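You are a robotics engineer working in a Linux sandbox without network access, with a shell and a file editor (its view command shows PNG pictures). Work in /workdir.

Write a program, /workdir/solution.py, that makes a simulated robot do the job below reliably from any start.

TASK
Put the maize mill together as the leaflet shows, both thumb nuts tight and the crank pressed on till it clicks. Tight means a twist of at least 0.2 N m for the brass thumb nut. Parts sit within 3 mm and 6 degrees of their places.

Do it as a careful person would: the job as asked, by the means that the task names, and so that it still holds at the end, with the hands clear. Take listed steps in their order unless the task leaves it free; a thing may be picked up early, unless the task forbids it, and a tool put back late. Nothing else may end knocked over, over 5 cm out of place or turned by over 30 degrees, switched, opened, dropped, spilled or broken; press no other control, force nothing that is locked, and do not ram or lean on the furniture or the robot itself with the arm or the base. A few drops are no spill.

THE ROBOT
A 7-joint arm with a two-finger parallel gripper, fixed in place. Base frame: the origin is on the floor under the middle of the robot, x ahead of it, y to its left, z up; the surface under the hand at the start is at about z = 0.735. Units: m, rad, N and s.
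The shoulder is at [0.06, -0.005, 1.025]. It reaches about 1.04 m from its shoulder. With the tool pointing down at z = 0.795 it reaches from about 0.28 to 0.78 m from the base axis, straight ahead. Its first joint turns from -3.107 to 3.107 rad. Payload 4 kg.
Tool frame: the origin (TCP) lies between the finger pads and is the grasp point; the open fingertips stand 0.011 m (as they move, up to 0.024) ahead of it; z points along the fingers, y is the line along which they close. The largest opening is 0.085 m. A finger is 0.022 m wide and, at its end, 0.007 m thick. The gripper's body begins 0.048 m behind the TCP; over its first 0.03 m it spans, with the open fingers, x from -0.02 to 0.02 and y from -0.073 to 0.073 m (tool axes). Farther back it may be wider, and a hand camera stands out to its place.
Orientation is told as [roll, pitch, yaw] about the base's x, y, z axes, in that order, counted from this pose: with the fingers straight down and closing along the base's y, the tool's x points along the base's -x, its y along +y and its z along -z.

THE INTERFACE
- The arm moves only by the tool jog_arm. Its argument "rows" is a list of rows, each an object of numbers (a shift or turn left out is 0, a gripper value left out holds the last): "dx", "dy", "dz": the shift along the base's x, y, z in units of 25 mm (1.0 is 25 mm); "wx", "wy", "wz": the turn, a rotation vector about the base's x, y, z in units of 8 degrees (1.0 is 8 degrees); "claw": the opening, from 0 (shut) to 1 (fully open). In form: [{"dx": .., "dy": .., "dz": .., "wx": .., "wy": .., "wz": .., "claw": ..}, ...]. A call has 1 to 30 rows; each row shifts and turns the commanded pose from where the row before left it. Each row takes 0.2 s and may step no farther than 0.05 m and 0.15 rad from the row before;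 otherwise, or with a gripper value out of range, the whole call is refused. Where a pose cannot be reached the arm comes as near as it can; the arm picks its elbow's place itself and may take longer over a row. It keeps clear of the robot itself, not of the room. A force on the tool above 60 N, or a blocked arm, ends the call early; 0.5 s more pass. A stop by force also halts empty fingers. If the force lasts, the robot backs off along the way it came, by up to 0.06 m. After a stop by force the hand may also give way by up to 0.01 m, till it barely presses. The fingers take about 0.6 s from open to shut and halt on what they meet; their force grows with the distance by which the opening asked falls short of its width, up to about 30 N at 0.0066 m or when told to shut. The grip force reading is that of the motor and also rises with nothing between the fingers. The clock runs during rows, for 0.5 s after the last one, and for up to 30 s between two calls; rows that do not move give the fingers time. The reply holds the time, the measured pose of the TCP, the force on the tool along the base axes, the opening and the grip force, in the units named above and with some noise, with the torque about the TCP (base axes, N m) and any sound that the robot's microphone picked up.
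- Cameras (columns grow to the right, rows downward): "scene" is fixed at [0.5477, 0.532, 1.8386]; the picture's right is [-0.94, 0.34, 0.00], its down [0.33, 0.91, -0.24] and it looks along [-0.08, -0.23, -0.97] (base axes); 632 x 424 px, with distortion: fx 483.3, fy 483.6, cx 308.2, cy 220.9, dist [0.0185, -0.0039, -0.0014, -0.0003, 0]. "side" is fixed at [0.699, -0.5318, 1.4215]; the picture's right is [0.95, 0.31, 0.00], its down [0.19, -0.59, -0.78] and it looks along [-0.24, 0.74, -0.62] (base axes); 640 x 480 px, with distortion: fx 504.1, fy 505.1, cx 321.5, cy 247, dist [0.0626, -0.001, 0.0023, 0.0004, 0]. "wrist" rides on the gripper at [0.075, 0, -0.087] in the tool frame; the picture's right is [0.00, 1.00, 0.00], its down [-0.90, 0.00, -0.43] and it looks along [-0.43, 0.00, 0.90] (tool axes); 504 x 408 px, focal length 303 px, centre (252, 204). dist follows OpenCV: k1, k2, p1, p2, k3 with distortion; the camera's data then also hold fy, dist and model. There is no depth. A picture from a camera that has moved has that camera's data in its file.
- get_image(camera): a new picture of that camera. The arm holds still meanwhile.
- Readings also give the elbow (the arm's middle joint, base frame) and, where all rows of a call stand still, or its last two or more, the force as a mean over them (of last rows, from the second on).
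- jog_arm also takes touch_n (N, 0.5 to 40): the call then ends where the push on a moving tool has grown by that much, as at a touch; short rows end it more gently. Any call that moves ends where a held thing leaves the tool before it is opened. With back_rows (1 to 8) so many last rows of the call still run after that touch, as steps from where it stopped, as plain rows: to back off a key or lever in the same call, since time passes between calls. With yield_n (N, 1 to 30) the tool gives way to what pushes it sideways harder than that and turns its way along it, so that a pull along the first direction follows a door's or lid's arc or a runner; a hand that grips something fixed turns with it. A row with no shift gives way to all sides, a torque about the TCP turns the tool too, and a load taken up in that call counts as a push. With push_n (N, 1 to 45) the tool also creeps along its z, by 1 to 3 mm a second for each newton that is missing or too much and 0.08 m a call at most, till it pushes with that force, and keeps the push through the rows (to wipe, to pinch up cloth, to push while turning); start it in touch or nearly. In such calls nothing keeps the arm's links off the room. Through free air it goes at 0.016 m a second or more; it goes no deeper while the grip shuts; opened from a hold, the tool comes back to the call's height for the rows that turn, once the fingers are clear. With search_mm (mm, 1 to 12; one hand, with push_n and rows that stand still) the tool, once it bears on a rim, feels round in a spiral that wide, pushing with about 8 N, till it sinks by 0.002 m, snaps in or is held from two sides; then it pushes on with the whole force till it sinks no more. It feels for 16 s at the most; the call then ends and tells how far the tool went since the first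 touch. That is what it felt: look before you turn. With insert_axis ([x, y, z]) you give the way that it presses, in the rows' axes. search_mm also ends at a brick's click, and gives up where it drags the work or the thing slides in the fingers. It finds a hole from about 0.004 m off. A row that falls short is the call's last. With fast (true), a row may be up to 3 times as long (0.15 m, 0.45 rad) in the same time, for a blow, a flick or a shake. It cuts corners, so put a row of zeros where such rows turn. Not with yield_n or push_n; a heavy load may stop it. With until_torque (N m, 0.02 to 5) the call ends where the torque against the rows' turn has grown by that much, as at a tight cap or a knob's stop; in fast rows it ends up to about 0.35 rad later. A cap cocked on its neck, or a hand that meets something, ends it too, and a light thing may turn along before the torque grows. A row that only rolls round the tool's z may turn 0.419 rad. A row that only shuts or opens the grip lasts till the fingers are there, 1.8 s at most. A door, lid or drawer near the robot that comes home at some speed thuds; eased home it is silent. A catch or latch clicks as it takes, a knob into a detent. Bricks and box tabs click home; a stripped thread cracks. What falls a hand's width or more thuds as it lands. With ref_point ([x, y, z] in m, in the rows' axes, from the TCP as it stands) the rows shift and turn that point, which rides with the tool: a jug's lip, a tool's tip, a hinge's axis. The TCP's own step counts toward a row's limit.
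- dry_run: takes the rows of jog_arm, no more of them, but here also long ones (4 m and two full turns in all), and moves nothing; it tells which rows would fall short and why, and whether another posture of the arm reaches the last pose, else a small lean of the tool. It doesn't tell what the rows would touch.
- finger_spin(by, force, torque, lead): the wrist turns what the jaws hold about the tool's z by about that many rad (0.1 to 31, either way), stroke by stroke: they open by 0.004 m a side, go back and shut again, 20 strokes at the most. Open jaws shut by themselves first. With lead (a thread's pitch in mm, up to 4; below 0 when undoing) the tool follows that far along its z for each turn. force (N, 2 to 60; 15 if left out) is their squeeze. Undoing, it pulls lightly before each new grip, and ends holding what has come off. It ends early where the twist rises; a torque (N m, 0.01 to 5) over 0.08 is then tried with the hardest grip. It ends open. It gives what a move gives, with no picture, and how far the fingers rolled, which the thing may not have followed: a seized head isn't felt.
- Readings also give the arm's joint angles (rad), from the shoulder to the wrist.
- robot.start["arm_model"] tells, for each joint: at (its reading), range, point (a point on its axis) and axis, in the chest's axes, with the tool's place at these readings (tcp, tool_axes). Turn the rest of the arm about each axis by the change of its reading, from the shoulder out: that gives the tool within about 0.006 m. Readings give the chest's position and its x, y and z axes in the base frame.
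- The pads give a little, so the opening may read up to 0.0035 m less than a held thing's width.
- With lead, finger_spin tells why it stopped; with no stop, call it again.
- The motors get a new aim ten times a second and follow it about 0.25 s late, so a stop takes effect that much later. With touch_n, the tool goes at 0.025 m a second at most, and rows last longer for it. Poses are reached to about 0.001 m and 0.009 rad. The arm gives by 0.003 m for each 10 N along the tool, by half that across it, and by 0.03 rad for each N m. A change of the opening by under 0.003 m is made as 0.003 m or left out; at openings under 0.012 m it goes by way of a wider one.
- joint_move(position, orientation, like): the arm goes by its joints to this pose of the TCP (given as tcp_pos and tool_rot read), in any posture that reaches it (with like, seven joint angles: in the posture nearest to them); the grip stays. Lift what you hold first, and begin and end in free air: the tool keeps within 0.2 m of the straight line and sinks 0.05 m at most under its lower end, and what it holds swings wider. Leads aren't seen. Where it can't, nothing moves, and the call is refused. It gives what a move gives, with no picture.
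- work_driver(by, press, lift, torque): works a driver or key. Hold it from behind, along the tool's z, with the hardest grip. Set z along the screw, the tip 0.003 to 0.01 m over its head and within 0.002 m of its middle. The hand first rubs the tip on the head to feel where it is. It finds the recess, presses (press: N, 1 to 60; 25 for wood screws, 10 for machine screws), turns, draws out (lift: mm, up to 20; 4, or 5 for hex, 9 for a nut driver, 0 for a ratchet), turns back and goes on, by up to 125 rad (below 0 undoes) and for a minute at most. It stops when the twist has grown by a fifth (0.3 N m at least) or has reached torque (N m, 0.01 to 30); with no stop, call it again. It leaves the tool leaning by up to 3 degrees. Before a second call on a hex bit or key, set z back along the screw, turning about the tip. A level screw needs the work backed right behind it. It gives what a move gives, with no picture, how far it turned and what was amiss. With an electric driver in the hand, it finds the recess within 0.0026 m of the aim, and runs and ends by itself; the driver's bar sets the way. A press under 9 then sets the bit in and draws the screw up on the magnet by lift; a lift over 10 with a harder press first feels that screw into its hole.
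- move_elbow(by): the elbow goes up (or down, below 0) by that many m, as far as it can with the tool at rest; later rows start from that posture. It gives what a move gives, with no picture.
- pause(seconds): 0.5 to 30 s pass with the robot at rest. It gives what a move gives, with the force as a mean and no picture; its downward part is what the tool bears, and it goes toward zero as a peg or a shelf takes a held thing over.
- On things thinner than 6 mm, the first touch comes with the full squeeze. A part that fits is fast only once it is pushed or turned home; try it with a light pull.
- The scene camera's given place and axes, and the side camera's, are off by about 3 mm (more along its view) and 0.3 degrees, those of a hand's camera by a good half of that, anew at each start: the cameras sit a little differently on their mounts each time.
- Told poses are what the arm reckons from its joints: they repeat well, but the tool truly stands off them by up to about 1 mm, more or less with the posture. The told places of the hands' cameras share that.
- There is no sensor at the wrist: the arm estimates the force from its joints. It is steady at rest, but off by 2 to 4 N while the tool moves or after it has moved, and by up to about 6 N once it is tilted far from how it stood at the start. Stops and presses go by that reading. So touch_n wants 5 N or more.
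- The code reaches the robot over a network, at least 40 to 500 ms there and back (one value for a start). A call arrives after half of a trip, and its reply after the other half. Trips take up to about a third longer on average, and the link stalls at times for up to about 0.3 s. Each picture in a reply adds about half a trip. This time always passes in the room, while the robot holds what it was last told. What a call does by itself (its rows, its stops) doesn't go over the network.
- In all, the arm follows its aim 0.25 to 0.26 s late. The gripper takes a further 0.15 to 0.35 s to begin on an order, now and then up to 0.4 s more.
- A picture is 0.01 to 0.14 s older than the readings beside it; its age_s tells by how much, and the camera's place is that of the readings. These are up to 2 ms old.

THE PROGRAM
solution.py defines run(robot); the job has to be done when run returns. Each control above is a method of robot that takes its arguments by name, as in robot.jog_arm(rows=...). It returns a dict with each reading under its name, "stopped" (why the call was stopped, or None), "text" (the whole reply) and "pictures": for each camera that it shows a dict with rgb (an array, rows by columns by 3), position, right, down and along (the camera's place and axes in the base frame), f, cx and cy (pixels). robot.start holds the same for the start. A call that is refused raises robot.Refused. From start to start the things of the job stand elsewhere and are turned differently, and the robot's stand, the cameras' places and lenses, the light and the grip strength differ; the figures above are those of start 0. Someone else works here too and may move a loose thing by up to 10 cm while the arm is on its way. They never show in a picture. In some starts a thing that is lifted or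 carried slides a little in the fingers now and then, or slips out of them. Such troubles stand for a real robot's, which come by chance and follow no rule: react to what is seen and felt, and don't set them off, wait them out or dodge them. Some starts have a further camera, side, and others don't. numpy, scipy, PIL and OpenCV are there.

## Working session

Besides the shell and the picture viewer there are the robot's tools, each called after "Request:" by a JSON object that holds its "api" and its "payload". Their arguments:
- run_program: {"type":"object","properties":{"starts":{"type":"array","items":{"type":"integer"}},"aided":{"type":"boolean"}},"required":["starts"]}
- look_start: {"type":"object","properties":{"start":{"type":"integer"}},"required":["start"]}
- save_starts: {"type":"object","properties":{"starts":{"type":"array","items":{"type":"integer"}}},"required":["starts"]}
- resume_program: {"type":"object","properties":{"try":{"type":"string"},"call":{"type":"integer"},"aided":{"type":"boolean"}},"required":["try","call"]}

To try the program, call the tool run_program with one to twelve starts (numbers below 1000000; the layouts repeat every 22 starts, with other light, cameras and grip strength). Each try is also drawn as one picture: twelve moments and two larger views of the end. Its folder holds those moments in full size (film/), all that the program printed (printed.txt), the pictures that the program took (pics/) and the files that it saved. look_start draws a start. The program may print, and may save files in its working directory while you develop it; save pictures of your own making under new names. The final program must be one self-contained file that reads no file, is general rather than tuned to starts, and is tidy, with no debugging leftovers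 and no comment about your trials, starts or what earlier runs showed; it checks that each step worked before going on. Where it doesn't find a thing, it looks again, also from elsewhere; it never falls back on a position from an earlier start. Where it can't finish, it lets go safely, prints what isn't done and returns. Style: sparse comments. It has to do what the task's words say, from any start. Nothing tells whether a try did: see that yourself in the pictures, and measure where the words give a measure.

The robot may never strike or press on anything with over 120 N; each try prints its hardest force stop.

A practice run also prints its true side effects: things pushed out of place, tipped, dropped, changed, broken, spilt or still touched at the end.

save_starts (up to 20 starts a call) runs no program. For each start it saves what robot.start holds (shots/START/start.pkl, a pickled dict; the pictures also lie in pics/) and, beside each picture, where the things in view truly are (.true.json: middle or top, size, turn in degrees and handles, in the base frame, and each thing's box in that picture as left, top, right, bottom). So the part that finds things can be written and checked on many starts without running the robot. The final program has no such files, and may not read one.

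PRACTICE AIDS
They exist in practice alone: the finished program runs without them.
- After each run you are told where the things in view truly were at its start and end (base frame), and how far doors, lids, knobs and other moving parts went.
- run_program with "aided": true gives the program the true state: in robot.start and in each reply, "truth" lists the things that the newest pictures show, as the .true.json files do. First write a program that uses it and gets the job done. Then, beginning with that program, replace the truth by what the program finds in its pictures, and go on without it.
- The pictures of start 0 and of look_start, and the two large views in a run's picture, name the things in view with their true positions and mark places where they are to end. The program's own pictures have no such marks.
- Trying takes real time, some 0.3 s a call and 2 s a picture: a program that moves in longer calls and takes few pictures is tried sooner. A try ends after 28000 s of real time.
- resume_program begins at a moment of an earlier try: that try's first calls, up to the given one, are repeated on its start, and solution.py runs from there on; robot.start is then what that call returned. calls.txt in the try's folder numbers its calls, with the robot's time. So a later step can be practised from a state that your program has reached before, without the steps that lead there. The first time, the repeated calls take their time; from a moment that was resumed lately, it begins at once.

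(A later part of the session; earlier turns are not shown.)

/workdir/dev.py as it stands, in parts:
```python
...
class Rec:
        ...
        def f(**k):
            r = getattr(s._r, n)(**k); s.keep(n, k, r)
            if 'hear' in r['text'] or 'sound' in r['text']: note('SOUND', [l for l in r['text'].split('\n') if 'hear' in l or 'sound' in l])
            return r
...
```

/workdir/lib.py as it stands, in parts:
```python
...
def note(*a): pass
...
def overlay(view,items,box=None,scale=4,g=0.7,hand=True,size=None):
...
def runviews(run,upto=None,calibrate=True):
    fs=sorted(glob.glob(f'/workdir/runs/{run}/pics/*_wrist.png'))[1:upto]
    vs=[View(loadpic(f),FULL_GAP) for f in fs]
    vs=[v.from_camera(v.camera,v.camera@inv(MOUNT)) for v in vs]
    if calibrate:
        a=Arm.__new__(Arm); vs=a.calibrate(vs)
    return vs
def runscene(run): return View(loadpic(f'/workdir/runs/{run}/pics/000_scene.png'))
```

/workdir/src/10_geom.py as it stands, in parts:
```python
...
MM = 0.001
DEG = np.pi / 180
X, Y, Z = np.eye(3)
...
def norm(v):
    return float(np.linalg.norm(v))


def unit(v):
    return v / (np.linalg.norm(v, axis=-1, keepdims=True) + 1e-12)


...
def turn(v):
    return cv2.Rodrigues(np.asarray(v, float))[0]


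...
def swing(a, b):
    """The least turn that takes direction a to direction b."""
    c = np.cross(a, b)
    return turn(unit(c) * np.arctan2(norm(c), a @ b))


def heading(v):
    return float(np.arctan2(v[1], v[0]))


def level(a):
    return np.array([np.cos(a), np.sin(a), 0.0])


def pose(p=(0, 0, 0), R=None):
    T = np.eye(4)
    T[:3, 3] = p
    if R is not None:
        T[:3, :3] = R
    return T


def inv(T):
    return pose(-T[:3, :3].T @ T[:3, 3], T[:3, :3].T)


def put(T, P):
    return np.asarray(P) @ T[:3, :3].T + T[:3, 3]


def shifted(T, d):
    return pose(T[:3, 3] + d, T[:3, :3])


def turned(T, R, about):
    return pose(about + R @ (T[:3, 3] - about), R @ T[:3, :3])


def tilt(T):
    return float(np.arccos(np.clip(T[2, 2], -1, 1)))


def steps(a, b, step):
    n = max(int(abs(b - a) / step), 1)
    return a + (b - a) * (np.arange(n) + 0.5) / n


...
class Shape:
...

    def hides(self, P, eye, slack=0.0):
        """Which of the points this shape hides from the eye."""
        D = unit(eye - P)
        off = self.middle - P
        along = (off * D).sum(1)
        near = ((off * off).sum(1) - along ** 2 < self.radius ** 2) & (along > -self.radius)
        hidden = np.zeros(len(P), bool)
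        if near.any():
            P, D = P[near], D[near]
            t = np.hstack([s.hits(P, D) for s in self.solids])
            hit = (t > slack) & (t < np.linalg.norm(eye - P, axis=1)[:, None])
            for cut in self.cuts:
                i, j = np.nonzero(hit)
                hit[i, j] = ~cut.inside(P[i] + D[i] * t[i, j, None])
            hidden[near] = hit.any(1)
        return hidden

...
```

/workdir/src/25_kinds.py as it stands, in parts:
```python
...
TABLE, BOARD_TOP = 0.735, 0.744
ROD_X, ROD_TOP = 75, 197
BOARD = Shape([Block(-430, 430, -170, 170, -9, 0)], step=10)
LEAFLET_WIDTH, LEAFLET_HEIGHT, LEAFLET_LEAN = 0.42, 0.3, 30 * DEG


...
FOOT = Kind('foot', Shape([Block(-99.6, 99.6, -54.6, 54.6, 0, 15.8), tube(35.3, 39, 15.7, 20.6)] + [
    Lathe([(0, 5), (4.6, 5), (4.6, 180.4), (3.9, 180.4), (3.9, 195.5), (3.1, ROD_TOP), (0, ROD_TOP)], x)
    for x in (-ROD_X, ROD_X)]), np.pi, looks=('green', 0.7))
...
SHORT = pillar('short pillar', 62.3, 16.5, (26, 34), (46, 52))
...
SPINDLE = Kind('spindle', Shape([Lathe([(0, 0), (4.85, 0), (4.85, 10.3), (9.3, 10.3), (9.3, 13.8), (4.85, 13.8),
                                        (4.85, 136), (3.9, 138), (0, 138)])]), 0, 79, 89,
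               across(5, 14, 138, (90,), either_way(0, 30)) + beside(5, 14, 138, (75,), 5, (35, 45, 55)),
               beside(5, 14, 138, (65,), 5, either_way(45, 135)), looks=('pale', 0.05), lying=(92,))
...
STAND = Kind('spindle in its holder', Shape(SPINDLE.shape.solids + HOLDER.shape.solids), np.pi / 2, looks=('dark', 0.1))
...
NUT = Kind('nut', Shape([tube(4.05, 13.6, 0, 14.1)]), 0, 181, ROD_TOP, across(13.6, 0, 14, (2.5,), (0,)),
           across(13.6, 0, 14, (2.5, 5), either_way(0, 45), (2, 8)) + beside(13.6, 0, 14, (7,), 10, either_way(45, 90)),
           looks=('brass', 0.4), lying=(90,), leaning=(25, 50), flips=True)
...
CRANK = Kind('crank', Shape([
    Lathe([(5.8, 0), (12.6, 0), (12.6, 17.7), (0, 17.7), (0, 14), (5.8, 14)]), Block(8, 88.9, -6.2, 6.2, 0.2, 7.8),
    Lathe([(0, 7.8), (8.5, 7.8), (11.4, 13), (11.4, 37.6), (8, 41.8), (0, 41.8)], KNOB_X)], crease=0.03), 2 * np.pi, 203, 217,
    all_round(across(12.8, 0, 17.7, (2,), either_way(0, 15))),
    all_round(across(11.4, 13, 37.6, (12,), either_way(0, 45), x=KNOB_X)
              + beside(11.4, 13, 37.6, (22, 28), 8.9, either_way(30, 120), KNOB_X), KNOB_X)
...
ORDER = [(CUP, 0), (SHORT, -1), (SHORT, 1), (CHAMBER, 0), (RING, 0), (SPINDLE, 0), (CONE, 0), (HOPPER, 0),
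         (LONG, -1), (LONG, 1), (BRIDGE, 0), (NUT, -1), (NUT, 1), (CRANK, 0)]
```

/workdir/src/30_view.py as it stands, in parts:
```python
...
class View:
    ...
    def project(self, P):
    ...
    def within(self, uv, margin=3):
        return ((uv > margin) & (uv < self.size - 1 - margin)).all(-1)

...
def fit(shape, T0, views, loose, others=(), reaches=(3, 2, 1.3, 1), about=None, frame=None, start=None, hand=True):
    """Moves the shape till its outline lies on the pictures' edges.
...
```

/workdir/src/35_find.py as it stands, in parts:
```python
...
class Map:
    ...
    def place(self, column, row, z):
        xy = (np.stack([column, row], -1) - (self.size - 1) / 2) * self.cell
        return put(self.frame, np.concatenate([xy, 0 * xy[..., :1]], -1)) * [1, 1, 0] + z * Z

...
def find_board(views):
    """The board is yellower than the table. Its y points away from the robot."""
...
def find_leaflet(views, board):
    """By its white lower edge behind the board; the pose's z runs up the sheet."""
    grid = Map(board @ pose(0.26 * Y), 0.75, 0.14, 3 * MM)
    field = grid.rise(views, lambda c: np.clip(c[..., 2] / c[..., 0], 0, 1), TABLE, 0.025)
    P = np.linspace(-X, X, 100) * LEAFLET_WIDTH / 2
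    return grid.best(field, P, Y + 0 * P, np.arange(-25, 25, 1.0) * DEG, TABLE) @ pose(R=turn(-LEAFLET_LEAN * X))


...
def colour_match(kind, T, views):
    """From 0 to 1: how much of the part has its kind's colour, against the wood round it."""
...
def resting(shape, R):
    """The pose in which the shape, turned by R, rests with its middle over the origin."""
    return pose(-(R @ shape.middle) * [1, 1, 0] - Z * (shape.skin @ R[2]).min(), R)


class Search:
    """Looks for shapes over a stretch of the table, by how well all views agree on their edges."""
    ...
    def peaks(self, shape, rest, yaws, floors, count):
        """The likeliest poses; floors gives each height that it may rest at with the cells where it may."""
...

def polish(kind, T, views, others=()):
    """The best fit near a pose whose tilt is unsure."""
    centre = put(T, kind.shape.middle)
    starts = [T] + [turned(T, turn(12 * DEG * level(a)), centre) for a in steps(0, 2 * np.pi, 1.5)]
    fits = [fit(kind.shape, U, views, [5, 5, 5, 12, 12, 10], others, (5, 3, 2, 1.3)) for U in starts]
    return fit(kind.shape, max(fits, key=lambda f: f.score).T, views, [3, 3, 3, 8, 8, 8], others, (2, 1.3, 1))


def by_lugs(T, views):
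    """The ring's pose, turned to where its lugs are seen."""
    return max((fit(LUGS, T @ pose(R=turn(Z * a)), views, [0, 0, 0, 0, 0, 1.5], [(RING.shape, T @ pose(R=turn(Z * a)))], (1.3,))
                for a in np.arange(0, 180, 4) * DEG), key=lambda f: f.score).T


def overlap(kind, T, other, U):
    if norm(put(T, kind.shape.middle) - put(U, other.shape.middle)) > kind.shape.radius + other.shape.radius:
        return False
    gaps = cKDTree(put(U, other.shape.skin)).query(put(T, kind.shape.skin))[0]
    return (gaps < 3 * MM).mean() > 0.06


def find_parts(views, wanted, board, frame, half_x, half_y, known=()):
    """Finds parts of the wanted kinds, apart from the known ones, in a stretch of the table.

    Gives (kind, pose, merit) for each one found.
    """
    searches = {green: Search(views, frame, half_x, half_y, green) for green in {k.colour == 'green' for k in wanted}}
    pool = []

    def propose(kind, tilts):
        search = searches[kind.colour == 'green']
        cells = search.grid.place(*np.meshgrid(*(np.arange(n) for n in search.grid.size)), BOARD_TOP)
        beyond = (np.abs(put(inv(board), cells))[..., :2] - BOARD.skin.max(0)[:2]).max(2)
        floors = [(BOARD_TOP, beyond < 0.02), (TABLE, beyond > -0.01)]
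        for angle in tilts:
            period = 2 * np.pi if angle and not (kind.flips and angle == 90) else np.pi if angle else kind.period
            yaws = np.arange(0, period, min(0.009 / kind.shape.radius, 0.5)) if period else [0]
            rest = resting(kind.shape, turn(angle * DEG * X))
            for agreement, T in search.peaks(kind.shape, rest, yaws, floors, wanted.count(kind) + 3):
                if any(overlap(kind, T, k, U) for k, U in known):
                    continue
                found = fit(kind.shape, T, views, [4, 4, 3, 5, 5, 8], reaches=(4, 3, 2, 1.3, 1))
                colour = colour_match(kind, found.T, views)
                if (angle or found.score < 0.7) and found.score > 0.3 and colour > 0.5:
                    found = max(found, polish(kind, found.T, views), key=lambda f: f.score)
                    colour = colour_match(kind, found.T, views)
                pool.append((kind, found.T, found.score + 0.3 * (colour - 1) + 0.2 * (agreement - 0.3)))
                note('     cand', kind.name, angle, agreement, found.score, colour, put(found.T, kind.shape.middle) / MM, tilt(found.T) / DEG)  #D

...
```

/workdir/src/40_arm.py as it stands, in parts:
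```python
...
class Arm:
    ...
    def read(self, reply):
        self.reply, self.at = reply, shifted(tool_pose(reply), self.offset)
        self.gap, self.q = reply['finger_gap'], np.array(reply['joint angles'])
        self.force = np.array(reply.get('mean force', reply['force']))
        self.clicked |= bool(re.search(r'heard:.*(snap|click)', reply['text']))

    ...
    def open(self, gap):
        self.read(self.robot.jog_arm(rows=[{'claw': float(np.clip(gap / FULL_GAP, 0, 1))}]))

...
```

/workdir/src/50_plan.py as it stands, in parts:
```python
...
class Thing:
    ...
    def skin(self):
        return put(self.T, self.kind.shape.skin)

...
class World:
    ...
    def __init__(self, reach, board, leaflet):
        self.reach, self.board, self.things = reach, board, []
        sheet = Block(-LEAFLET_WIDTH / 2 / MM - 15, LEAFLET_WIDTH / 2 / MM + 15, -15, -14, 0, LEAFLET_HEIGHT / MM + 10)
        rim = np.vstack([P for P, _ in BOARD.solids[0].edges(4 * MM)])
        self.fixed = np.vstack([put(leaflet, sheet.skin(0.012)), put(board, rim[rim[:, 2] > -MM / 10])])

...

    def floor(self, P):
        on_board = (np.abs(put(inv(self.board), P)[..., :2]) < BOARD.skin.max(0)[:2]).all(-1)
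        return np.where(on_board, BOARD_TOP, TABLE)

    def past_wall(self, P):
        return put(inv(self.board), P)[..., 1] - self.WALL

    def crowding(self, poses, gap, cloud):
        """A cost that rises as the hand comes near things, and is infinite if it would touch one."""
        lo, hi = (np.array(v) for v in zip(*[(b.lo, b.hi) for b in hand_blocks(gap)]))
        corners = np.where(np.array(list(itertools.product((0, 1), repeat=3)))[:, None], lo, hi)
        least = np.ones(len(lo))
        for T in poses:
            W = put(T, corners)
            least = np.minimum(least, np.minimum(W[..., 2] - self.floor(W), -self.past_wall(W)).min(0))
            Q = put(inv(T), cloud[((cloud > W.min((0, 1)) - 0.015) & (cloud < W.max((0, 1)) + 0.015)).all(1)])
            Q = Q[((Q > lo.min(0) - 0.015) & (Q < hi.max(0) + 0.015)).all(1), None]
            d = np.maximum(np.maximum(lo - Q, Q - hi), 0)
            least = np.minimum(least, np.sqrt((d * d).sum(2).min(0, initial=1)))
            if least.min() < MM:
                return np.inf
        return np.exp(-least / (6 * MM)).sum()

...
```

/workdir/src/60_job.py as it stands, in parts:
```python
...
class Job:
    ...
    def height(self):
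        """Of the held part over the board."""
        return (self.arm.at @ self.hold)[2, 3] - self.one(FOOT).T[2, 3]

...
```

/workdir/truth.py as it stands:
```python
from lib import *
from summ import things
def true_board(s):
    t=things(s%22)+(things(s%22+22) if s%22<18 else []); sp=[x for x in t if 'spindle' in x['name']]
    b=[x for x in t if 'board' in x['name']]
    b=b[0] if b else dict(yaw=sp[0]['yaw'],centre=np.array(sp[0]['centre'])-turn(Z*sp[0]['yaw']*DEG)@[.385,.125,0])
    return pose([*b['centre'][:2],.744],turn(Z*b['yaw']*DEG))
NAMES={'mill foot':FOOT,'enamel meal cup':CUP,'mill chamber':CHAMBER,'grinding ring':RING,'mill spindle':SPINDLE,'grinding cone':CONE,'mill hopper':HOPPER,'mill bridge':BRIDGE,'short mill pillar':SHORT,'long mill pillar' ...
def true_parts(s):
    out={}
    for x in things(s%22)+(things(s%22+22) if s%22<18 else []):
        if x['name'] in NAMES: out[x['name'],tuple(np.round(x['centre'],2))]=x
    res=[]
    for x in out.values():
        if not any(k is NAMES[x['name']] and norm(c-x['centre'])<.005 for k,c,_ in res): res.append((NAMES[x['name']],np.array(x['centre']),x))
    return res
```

View /workdir/v/a.png

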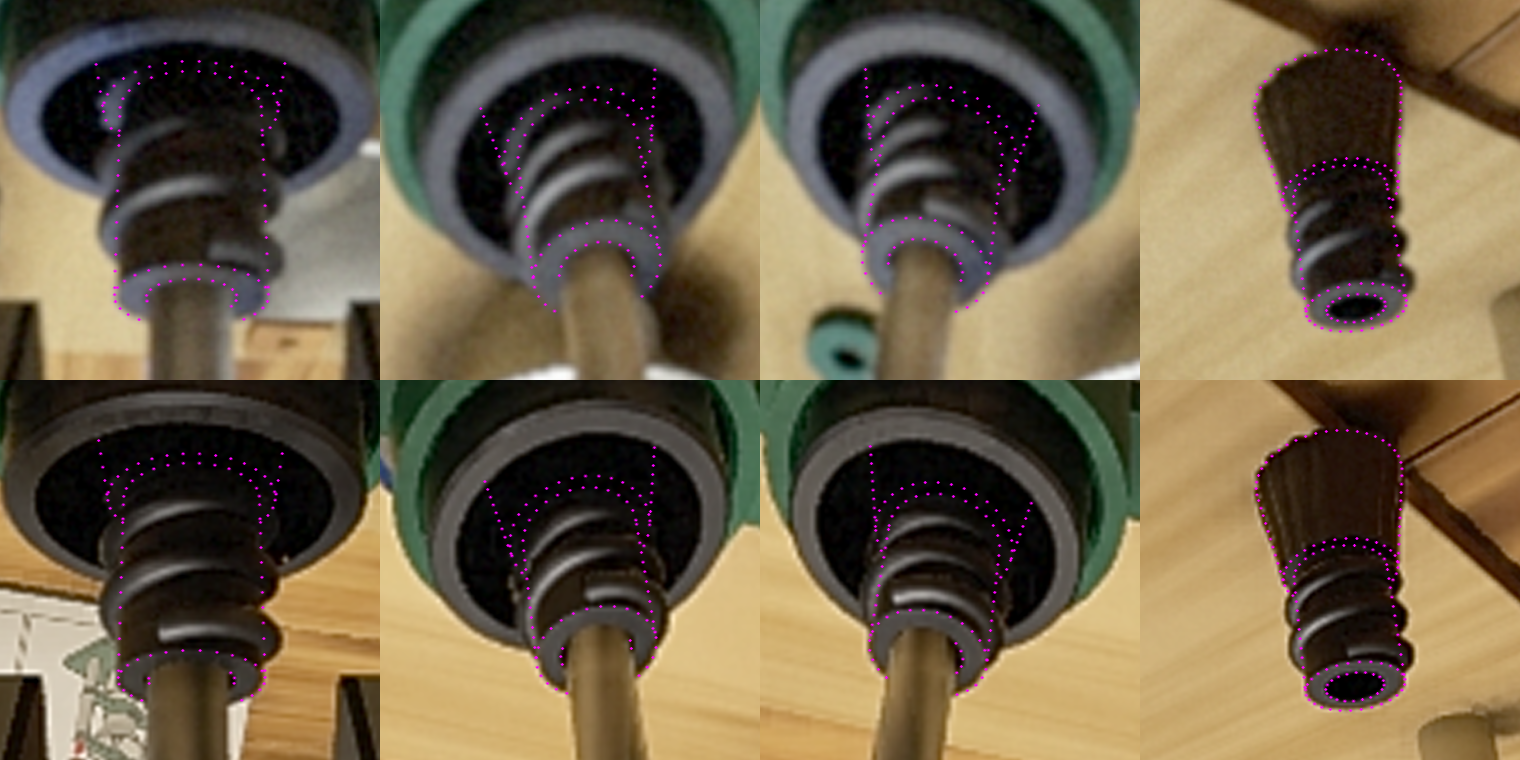

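```bash
cd /workdir; python - <<'E'
p='src/10_geom.py'; s=open(p).read()
s=s.replace("""    def hides(self, P, eye, slack=0.0):""","""    def above(self, z):
        \"\"\"The shape with only those of its edges that lie over a height.\"\"\"
        other, high = copy.copy(self), self.edge[:, 2] > z * MM
        other.edge, other.along, other.flank = self.edge[high], self.along[high], self.flank[:0]
        return other

    def hides(self, P, eye, slack=0.0):""")
open(p,'w').write(s)

p='src/35_find.py'; s=open(p).read()
a=s.index("def polish("); b=s.index("def by_lugs")
s=s[:a]+'''def over_wood(board, P):
    """How far points are clear of the board and the table."""
    beside_board = (np.abs(put(inv(board), P)[..., :2]) - BOARD.skin.max(0)[:2]).max(-1)
    return np.minimum(np.maximum(beside_board, P[..., 2] - BOARD_TOP), P[..., 2] - TABLE)


def floor_under(board, P):
    return np.where(over_wood(board, P * [1, 1, 0] + (BOARD_TOP - MM) * Z) < 0, BOARD_TOP, TABLE)


def flattened(kind, T, board):
    """The nearest pose in which the part stands or lies flat."""
    R = T[:3, :3] @ turn(X * np.pi * (kind.flips and T[2, 2] < 0))
    angle = min(np.abs([0, *kind.lying]) * DEG, key=lambda a: abs(tilt(R) - a))
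    R = swing(R[:, 2], level(heading(R[:, 2])) * np.sin(angle) + Z * np.cos(angle)) @ R
    if angle and kind.period:
        R = swing(R[:, 0], unit(np.cross(Z, R[:, 2])) * np.sign(np.cross(Z, R[:, 2]) @ R[:, 0])) @ R
    middle = put(T, kind.shape.middle)
    return shifted(resting(kind.shape, R), [*middle[:2], floor_under(board, middle)])


def locate(kind, T, views, board, others=(), wide=False):
    """The likeliest pose of a loose part near T. Its score counts how well the part could rest so."""
    shape, centre = kind.shape, put(T, kind.shape.middle)
    reaches = (6, 4, 3, 2, 1.3, 1)
    free = fit(shape, T, views, [4, 4, 3, 5, 5, 6], others, reaches)
    if wide and 0.3 < free.score < 0.7:
        tried = [fit(shape, turned(T, turn(12 * DEG * level(a)), centre), views, [5, 5, 5, 12, 12, 10], others, reaches[1:5])
                 for a in steps(0, 2 * np.pi, 1.5)]
        free = fit(shape, max([free, *tried], key=lambda f: f.score).T, views, [3, 3, 3, 8, 8, 8], others, reaches[3:])
    fits = [free] + [fit(shape, flattened(kind, U, board), views, [3, 3, 0.7, 0.2, 0.2, 5], others, reaches[2:])
                     for U in (free.T, T)[:1 + wide]]
    for found in fits:
        gap = over_wood(board, put(found.T, shape.skin)).min() / MM
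        found.score -= 0.04 * (found is free) + 0.02 * max(-gap - 2, min(gap - 2, 4), 0)
    return max(fits, key=lambda f: f.score)


'''+s[b:]
a=s.index("def find_parts(")
s=s[:a]+'''def find_parts(views, wanted, board, leaflet, known):
    """Finds parts of the wanted kinds, apart from the known ones. Gives (kind, pose) for each one found."""
    searches = {green: Search(views, board, 0.58, 0.3, green) for green in {k.colour == 'green' for k in wanted}}
    pool = []

    def propose(kind, tilts, taken):
        search = searches[kind.colour == 'green']
        cells = search.grid.place(*np.meshgrid(*(np.arange(n) for n in search.grid.size)), TABLE)
        sheet = put(inv(leaflet), cells)
        free = (np.abs(sheet[..., 0]) > LEAFLET_WIDTH / 2) | (sheet[..., 2] < 0)
        if taken:
            skins = cKDTree(np.vstack([put(U, k.shape.skin)[:, :2] for k, U in taken]))
            free &= skins.query(cells[..., :2], distance_upper_bound=0.006)[0] > 0.005
        beyond = over_wood(board, cells + (BOARD_TOP - TABLE) * Z) - 0 * X[0]
        beyond = (np.abs(put(inv(board), cells))[..., :2] - BOARD.skin.max(0)[:2]).max(2)
        floors = [(BOARD_TOP, free & (beyond < 0.02)), (TABLE, free & (beyond > -0.01))]
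        for angle in tilts:
            period = 2 * np.pi if angle and not (kind.flips and angle == 90) else np.pi if angle else kind.period
            yaws = np.arange(0, period, min(0.009 / kind.shape.radius, 0.5)) if period else [0]
            rest = resting(kind.shape, turn(angle * DEG * X))
            for agreement, T in search.peaks(kind.shape, rest, yaws, floors, wanted.count(kind) + 4):
                if colour_match(kind, T, views) < 0.15 or any(overlap(kind, T, k, U) for k, U in taken):
                    continue
                found = locate(kind, T, views, board, wide=True)
                colour = colour_match(kind, found.T, views)
                pool.append((kind, found.T, found.score + 0.3 * (colour - 1) + 0.2 * (agreement - 0.3)))
                note('     cand', kind.name, angle, agreement, found.score, colour, put(found.T, kind.shape.middle) / MM, tilt(found.T) / DEG)  #D

    def choose(least):
        chosen = []
        for kind, T, merit in sorted(pool, key=lambda c: -c[2]):
            if (merit > least and sum(k is kind for k, _ in chosen) < wanted.count(kind)
                    and not any(overlap(kind, T, k, U) or overlap(k, U, kind, T) for k, U in [*chosen, *known])):
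                chosen.append((kind, T))
                if least < 0.6: note('found', kind.name, merit, put(T, kind.shape.middle), tilt(T) / DEG)  #D
        return chosen

    kinds = list(dict.fromkeys(wanted))
    for kind in kinds:
        propose(kind, [0], known)
    sure = choose(0.62)
    for kind in kinds:
        if sum(k is kind for k, _ in sure) < wanted.count(kind) or kind is CRANK:
            propose(kind, kind.lying + kind.leaning, known + [(k, U) for k, U in sure if k is not CRANK])
    return choose(0.4)
'''
s=s.replace("        beyond = over_wood(board, cells + (BOARD_TOP - TABLE) * Z) - 0 * X[0]\n","")
s=s.replace("""    beside_board = (np.abs(put(inv(board), P)[..., :2]) - BOARD.skin.max(0)[:2]).max(-1)
    return np.minimum(np.maximum(beside_board, P[..., 2] - BOARD_TOP), P[..., 2] - TABLE)""","""    return np.minimum(np.maximum(off_board(board, P), P[..., 2] - BOARD_TOP), P[..., 2] - TABLE)""")
s=s.replace("def over_wood(","""def off_board(board, P):
    return (np.abs(put(inv(board), P)[..., :2]) - BOARD_SIZE / 2).max(-1)


def over_wood(""")
s=s.replace("np.where(over_wood(board, P * [1, 1, 0] + (BOARD_TOP - MM) * Z) < 0, BOARD_TOP, TABLE)","np.where(off_board(board, P) < 0, BOARD_TOP, TABLE)")
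s=s.replace("beyond = (np.abs(put(inv(board), cells))[..., :2] - BOARD.skin.max(0)[:2]).max(2)","beyond = off_board(board, cells)")
open(p,'w').write(s)

p='src/25_kinds.py'; s=open(p).read()
s=s.replace("step=10)\n","step=10)\nBOARD_SIZE = np.ptp(BOARD.skin, axis=0)[:2]\n")
open(p,'w').write(s)

p='src/50_plan.py'; s=open(p).read()
a=s.index("    def floor(self"); b=s.index("    def past_wall")
s=s[:a]+s[b:]
s=s.replace("self.floor(W)","floor_under(self.board, W)")
s=s.replace("self.reach, self.board, self.things = reach, board, []","self.reach, self.board, self.leaflet, self.things = reach, board, leaflet, []")
open(p,'w').write(s)
E
cat > t_find.py <<'E'
from truth import *
import lib
verbose='-v' in sys.argv
M={}
def nt(*a):
    if a[0]=='found': M[a[1],round(a[3][0],3)]=a[2]
    if verbose: print(*[f'{x:.2f}' if isinstance(x,float) else x.round(3) if isinstance(x,np.ndarray) else x for x in a])
lib.note=nt
for run in [a for a in sys.argv[1:] if a[0]!='-']:
    s=int(run.split('start')[1]); vs=runviews(run,11); t=time.time()
    B=find_board(vs+[runscene(run)]); f=fit(BOARD,B,vs,[10,10,2,.1,.1,2],reaches=(8,5,3,2,1.3,1)); B=f.T
    LL=find_leaflet(vs+[runscene(run)],B); L=inv(B)@LL
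    wanted=[FOOT]+[STAND if k is SPINDLE else k for k,_ in ORDER]
    got=find_parts(vs,wanted,B,LL,[]); tp=true_parts(s); out=[]
    for kind,T in got:
        k2=SPINDLE if kind is STAND else kind; m=M[kind.name,round(put(T,kind.shape.middle)[0],3)]
        d,x=min([(norm(put(T,kind.shape.middle)-cc),x) for k,cc,x in tp if k is k2] or [(9,dict(tilt=0))],key=lambda a:a[0])
        tl=tilt(T)/DEG; e=min(abs(tl-x['tilt']),abs(180-tl-x['tilt']) if kind.flips else 99)
        if d>.004 or e>2 or m<.58 or verbose: out.append(f"{kind.name} m{m:.2f} d{d/MM:.0f} t{tl:.0f}/{x['tilt']};")
    print('==',run,len(got),'missing',[k.name for k in set(wanted) if wanted.count(k)>sum(g[0] is k for g in got)],'leaflet',L[:2,3].round(2),round(heading(L[:,0])/DEG),f'{time.time()-t:.0f}s',*out,flush=True)
E
export OMP_NUM_THREADS=1 OPENBLAS_NUM_THREADS=1; (python t_find.py 010_start{44,45,46,47,48,49} > o1.txt 2>&1 & python t_find.py 010_start{50,51,52,53,54,55} > o2.txt 2>&1; wait); cat o1.txt o2.txt
```

```text
== 010_start44 15 missing [] leaflet [0.23 0.25] 12 33s
== 010_start45 15 missing [] leaflet [0.14 0.26] 12 35s
== 010_start46 14 missing ['short pillar'] leaflet [0.15 0.25] 8 38s crank m0.64 d1 t97/99; short pillar m0.50 d18 t90/90;
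== 010_start47 15 missing [] leaflet [0.15 0.26] -5 38s spindle in its holder m0.43 d2 t0/0; nut m0.43 d4 t105/50;
== 010_start48 15 missing [] leaflet [0.2  0.23] -8 35s spindle in its holder m0.56 d2 t0/0;
== 010_start49 15 missing [] leaflet [0.09 0.25] -3 31s
== 010_start50 15 missing [] leaflet [0.21 0.22] 0 41s nut m0.59 d2 t27/21;
== 010_start51 15 missing [] leaflet [0.14 0.26] -2 36s
== 010_start52 15 missing [] leaflet [0.1  0.22] 8 35s
== 010_start53 15 missing [] leaflet [0.16 0.25] 3 36s
== 010_start54 15 missing [] leaflet [0.2  0.24] -6 39s nut m0.61 d1 t24/19;
== 010_start55 15 missing [] leaflet [0.17 0.23] 7 33s spindle in its holder m0.55 d1 t0/0;
```

```bash
cd /workdir; export OMP_NUM_THREADS=1 OPENBLAS_NUM_THREADS=1; (python t_find.py -v 010_start46 > o1.txt 2>&1 & python t_find.py -v 010_start47 > o2.txt 2>&1; wait); grep 'cand short' o1.txt; grep -E 'cand (spindle|nut)' o2.txt; python - <<'E'
from truth import *
vs=runviews('010_start46',11); ims=[]
for k,c,x in true_parts(46):
    if k is SHORT:
        B=true_board(46); T=shifted(resting(k.shape,B[:3,:3]@turn(Y*np.pi/2)),[*c[:2],TABLE]); print(c,x['yaw'])
        f=fit(k.shape,T,vs,[3,3,.7,.2,.2,8],(),(4,3,2,1.3,1)); print(f.score,np.round(f.scores,2),put(f.T,k.shape.middle))
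        ims+=[overlay(v,[(k.shape,f.T)],size=300) for v,s in zip(vs,f.scores) if s==s]
vs=runviews('010_start47',11)
for k,c,x in true_parts(47):
    if k is NUT and x['tilt']>10:
        for v in vs:
            uv=v.project(c)
            if v.within(uv): ims.append(overlay(v,[(k.shape,pose(c+1))],box=(*(uv-30),*(uv+30)),size=300))
sheet(ims,'v/a.png',5)
E
```

```text
     cand short pillar 0 0.19 0.45 1 [ 10.021 607.914 774.812] 0.10
     cand short pillar 0 0.18 0.49 1 [ 66.483 702.842 792.541] 10.42
     cand short pillar 0 0.17 0.32 1 [ 35.021 542.467 775.247] 0.02
     cand short pillar 0 0.16 0.52 1 [154.514 613.481 775.645] 0.01
     cand short pillar 0 0.16 0.29 0.69 [514.817 161.001 775.011] 0.04
     cand short pillar 90 0.41 0.47 1 [-30.214 725.23  745.851] 89.98
     cand short pillar 90 0.37 0.49 1 [-41.739 707.101 745.828] 89.97
     cand short pillar 90 0.35 0.37 0.11 [273.566 241.111 753.651] 99.83
     cand short pillar 90 0.35 0.39 1 [712.541 433.167 745.831] 89.99
     cand short pillar 90 0.33 0.47 1 [-42.263 706.829 745.987] 89.98
     cand spindle in its holder 0 0.19 0.59 0.55 [ 715.097 -331.532  812.69 ] 0.14
     cand spindle in its holder 0 0.19 0.31 1 [744.71  381.507 812.879] 0.06
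     cand spindle in its holder 0 0.19 0.26 1 [ 587.892 -225.945  813.323] 0.03
     cand spindle in its holder 0 0.18 0.23 1 [422.468 367.598 806.648] 11.75
     cand spindle in its holder 0 0.17 0.16 1 [819.732 403.959 803.642] 0.01
     cand nut 0 0.36 0.75 1 [ 500.03  -224.506  751.126] 0.00
     cand nut 90 0.28 0.43 1 [ 415.199 -132.767  750.03 ] 104.66
     cand nut 90 0.27 0.53 0.20 [ 500.701 -363.657  756.128] 94.47
     cand nut 90 0.25 0.25 0.34 [ 486.732 -339.603  757.377] 89.99
     cand nut 90 0.24 0.61 0.31 [742.047 495.039 748.576] 89.99
     cand nut 25 0.23 0.43 0.21 [ 500.946 -363.608  756.505] 23.91
     cand nut 25 0.23 0.43 1 [ 415.242 -133.034  750.719] 25.97
     cand nut 50 0.31 0.42 0.23 [ 500.5   -363.679  756.658] 49.48
     cand nut 50 0.23 0.40 1 [ 416.329 -133.322  751.366] 39.27
[0.078 0.84  0.745] -140.0
0.6057656637084544 [ nan  nan  nan  nan  nan  nan  nan  nan 0.6  0.66] [0.0791 0.839  0.7456]
[-0.034  0.723  0.745] -131.0
0.5087235570353886 [0.46 0.49  nan  nan  nan  nan  nan  nan 0.58 0.6 ] [-0.0333  0.7215  0.7457]
```

View /workdir/v/a.png

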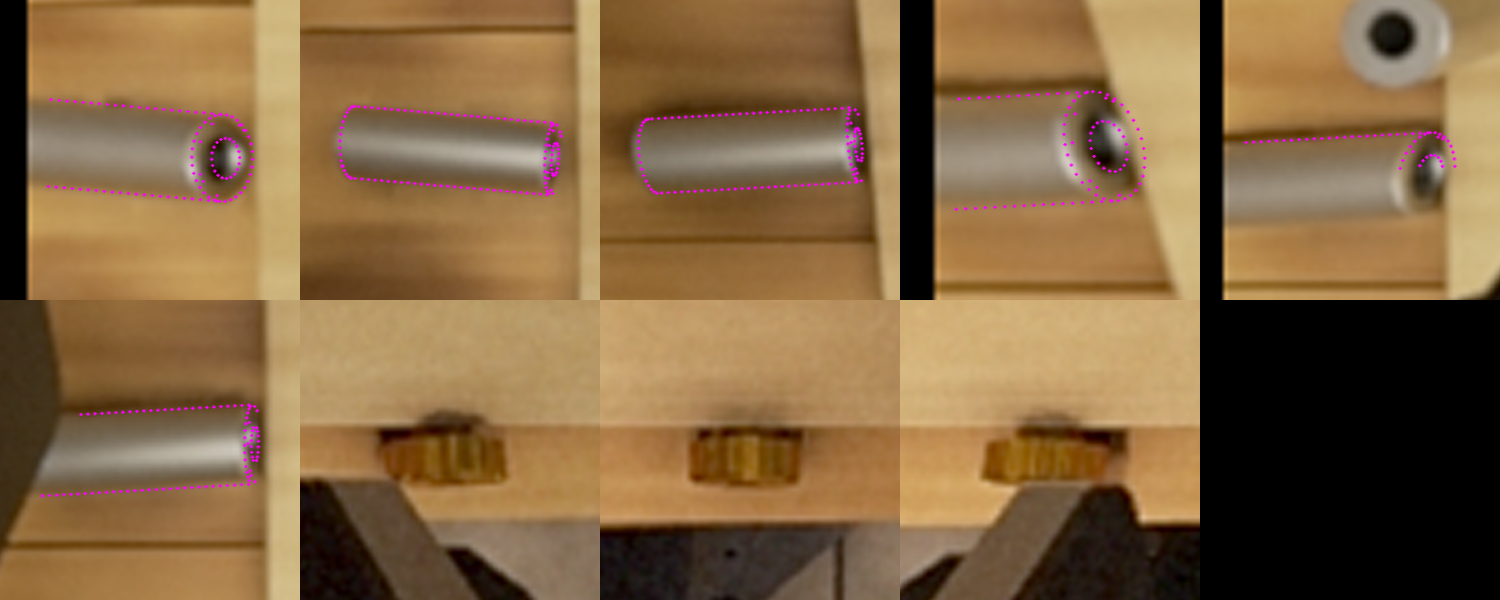

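```bash
cd /workdir && ls && wc -l src/* dev.py && cat src/00*.py src/10*.py
```

```text
build.sh
dev.py
exp1.py
exp2.py
geo.py
lib.py
mkworld.py
mont.py
nt.sh
o1.txt
o2.txt
pics
runs
shots
show.py
slips.py
solution.py
src
src_bak1
st.py
start0
summ.py
t1.py
t_board.py
t_find.py
t_fing.py
t_geo.py
t_geo2.py
t_hand.py
t_null.py
t_plan.py
t_tc.py
t_top.py
t_why.py
truth.py
tune.py
v
worlds
  247 src/10_geom.py
   38 src/20_parts.py
  148 src/25_kinds.py
  161 src/30_view.py
  250 src/35_find.py
  143 src/40_arm.py
  146 src/50_plan.py
  472 src/60_job.py
   74 dev.py
 1679 total
"""Puts the maize mill together.

Parts are found by fitting their shapes to the edges in the wrist camera's pictures. Each
one gets a grip that is clear and in reach both where it lies and where it goes, is measured
again in the fingers, set in place under a force guard and checked by eye.
"""
import copy
import itertools
import re

import cv2
import numpy as np
from scipy.spatial import cKDTree
from scipy.spatial.transform import Rotation

MM = 0.001
DEG = np.pi / 180
X, Y, Z = np.eye(3)
DOWN = np.diag([-1.0, 1.0, -1.0])


class Trouble(Exception):
    """A step did not work; it may be tried again."""


# ---------------------------------------------------------------- poses

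def norm(v):
    return float(np.linalg.norm(v))


def unit(v):
    return v / (np.linalg.norm(v, axis=-1, keepdims=True) + 1e-12)


def wrap(a, period=2 * np.pi):
    return (a + period / 2) % period - period / 2


def turn(v):
    return cv2.Rodrigues(np.asarray(v, float))[0]


def turn_of(R):
    return Rotation.from_matrix(R).as_rotvec()


def swing(a, b):
    """The least turn that takes direction a to direction b."""
    c = np.cross(a, b)
    return turn(unit(c) * np.arctan2(norm(c), a @ b))


def heading(v):
    return float(np.arctan2(v[1], v[0]))


def level(a):
    return np.array([np.cos(a), np.sin(a), 0.0])


def pose(p=(0, 0, 0), R=None):
    T = np.eye(4)
    T[:3, 3] = p
    if R is not None:
        T[:3, :3] = R
    return T


def inv(T):
    return pose(-T[:3, :3].T @ T[:3, 3], T[:3, :3].T)


def put(T, P):
    return np.asarray(P) @ T[:3, :3].T + T[:3, 3]


def shifted(T, d):
    return pose(T[:3, 3] + d, T[:3, :3])


def turned(T, R, about):
    return pose(about + R @ (T[:3, 3] - about), R @ T[:3, :3])


def tilt(T):
    return float(np.arccos(np.clip(T[2, 2], -1, 1)))


def steps(a, b, step):
    n = max(int(abs(b - a) / step), 1)
    return a + (b - a) * (np.arange(n) + 0.5) / n


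# ---------------------------------------------------------------- shapes (given in mm)

class Lathe:
    """A closed (radius, height) profile turned about an upright axis at x."""

    def __init__(self, profile, x=0.0):
        self.a = np.array(profile, float) * MM
        self.b = np.roll(self.a, -1, axis=0)
        self.at = X * x * MM

    def inside(self, P):
        r, z = np.hypot(P[:, :1] - self.at[0], P[:, 1:2]), P[:, 2:]
        (r0, z0), (r1, z1) = self.a.T, self.b.T
        crossed = ((z0 > z) != (z1 > z)) & (r < r0 + (z - z0) * (r1 - r0) / (z1 - z0 + 1e-12))
        return crossed.sum(1) % 2 == 1

    def ring(self, r, z, step, least):
        a = steps(0, 2 * np.pi, min(step / max(r, 1e-6), 2 * np.pi / least))
        c, s = np.cos(a), np.sin(a)
        return np.c_[r * c, r * s, z + 0 * a] + self.at, np.c_[-s, c, 0 * a]

    def edges(self, step):
        return [self.ring(r, z, step, 20) for r, z in self.a if r > 0]

    def flanks(self, step):
        """Rows of (x, radius, height, slope) along the outer sides."""
        return [(self.at[0], r0 + (z - z0) * (r1 - r0) / (z1 - z0), z, (r1 - r0) / (z1 - z0))
                for (r0, z0), (r1, z1) in zip(self.a, self.b) if z1 - z0 > 2.5 * MM
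                for z in steps(z0, z1, step)]

    def skin(self, step):
        return np.vstack([self.ring(*(a + (b - a) * t), step, 8)[0] for a, b in zip(self.a, self.b)
                          if a[0] + b[0] > 0
                          for t in np.linspace(0, 1, int(norm(b - a) / step) + 2)[:-1]])

    def hits(self, P, D):
        """Distances along rays at which they cross the surface (nan where they don't)."""
        P = P - self.at
        (r0, z0), (r1, z1) = self.a.T, self.b.T
        pz, dz = P[:, 2:], D[:, 2:]
        pp, pd, dd = ((U[:, :2] * V[:, :2]).sum(1)[:, None] for U, V in ((P, P), (P, D), (D, D)))
        flat = np.abs(z1 - z0) < 1e-7
        k = (r1 - r0) / np.where(flat, 1, z1 - z0)
        m, n = r0 + k * (pz - z0), k * dz
        a, b = dd - n * n, pd - m * n
        with np.errstate(all='ignore'):
            root = np.sqrt(b * b - a * (pp - m * m))
            out = []
            for t in ((-b - root) / a, (-b + root) / a):
                z = pz + t * dz
                out.append(np.where(~flat & ((z - z0) * (z - z1) <= 0), t, np.nan))
            t = (z0[flat] - pz) / dz
            r = np.sqrt(pp + 2 * pd * t + dd * t * t)
            out.append(np.where((r - r0[flat]) * (r - r1[flat]) <= 0, t, np.nan))
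        return np.hstack(out)


class Block:
    def __init__(self, x0, x1, y0, y1, z0, z1):
        self.lo = np.minimum([x0, y0, z0], [x1, y1, z1]) * MM
        self.hi = np.maximum([x0, y0, z0], [x1, y1, z1]) * MM

    def inside(self, P):
        return ((P > self.lo) & (P < self.hi)).all(1)

    def edges(self, step):
        out = []
        for i in range(3):
            s = steps(self.lo[i], self.hi[i], step)
            j, k = (i + 1) % 3, (i + 2) % 3
            for u, v in itertools.product((self.lo[j], self.hi[j]), (self.lo[k], self.hi[k])):
                P = np.empty((len(s), 3))
                P[:, i], P[:, j], P[:, k] = s, u, v
                out.append((P, np.tile(np.eye(3)[i], (len(s), 1))))
        return out

    def flanks(self, step):
        return []

    def skin(self, step):
        axes = [np.linspace(a, b, int((b - a) / step) + 2) for a, b in zip(self.lo, self.hi)]
        P = np.stack(np.meshgrid(*axes), -1).reshape(-1, 3)
        return P[(np.isclose(P, self.lo) | np.isclose(P, self.hi)).any(1)]

    def hits(self, P, D):
        a, b = (self.lo - P) / (D + 1e-12), (self.hi - P) / (D + 1e-12)
        t = np.c_[np.minimum(a, b).max(1), np.maximum(a, b).min(1)]
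        return np.where((t[:, 0] < t[:, 1])[:, None], t, np.nan)


def tube(inner, outer, z0, z1, x=0.0):
    return Lathe([(inner, z0), (outer, z0), (outer, z1), (inner, z1)], x)


class Shape:
    """Solids less cuts, with points along its edges and over its skin."""

    def __init__(self, solids, cuts=(), step=2.0, crease=0.1):
        self.solids, self.cuts = solids, cuts
        P, T = (np.vstack(v) for v in zip(*[e for s in [*solids, *cuts] for e in s.edges(step * MM)]))
        u = unit(np.cross(T, [0.21, 0.33, 0.92]))
        v = np.cross(T, u)
        filled = np.mean([self.inside(P + 0.4 * MM * (np.cos(a) * u + np.sin(a) * v))
                          for a in steps(0, 2 * np.pi, 0.26)], axis=0)
        sharp = (np.abs(filled - 0.5) > crease) & (filled > 0) & (filled < 1)
        self.edge, self.along = P[sharp], T[sharp]
        self.flank = np.array([f for s in solids for f in s.flanks(step * MM)]).reshape(-1, 4)
        self.skin = np.vstack([s.skin(4 * MM) for s in solids])
        self.middle = (self.skin.min(0) + self.skin.max(0)) / 2
        self.radius = np.linalg.norm(self.skin - self.middle, axis=1).max()

    def inside(self, P):
        within = np.any([s.inside(P) for s in self.solids], axis=0)
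        for cut in self.cuts:
            within &= ~cut.inside(P)
        return within

    def above(self, z):
        """The shape with only those of its edges that lie over a height."""
        other, high = copy.copy(self), self.edge[:, 2] > z * MM
        other.edge, other.along, other.flank = self.edge[high], self.along[high], self.flank[:0]
        return other

    def hides(self, P, eye, slack=0.0):
        """Which of the points this shape hides from the eye."""
        D = unit(eye - P)
        off = self.middle - P
        along = (off * D).sum(1)
        near = ((off * off).sum(1) - along ** 2 < self.radius ** 2) & (along > -self.radius)
        hidden = np.zeros(len(P), bool)
        if near.any():
            P, D = P[near], D[near]
            t = np.hstack([s.hits(P, D) for s in self.solids])
            hit = (t > slack) & (t < np.linalg.norm(eye - P, axis=1)[:, None])
            for cut in self.cuts:
                i, j = np.nonzero(hit)
                hit[i, j] = ~cut.inside(P[i] + D[i] * t[i, j, None])
            hidden[near] = hit.any(1)
        return hidden

    def outline(self, eye):
        """The edge and flank points seen from the eye, with their directions."""
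        P, T = [self.edge], [self.along]
        x, r, z, k = self.flank.T
        cos = (r + k * (eye[2] - z)) / (np.hypot(eye[0] - x, eye[1]) + 1e-9)
        x, r, z, k, cos = (v[np.abs(cos) < 0.98] for v in (x, r, z, k, cos))
        for side in (-1, 1):
            a = np.arctan2(eye[1], eye[0] - x) + side * np.arccos(cos)
            P.append(np.c_[x + r * np.cos(a), r * np.sin(a), z])
            T.append(unit(np.c_[k * np.cos(a), k * np.sin(a), 1 + 0 * a]))
        P, T = np.vstack(P), np.vstack(T)
        seen = ~self.hides(P, eye, 0.6 * MM) & (np.abs((unit(eye - P) * T).sum(1)) < 0.95)
        return P[seen], T[seen]cat: 'src/00*.py': No such file or directory
```

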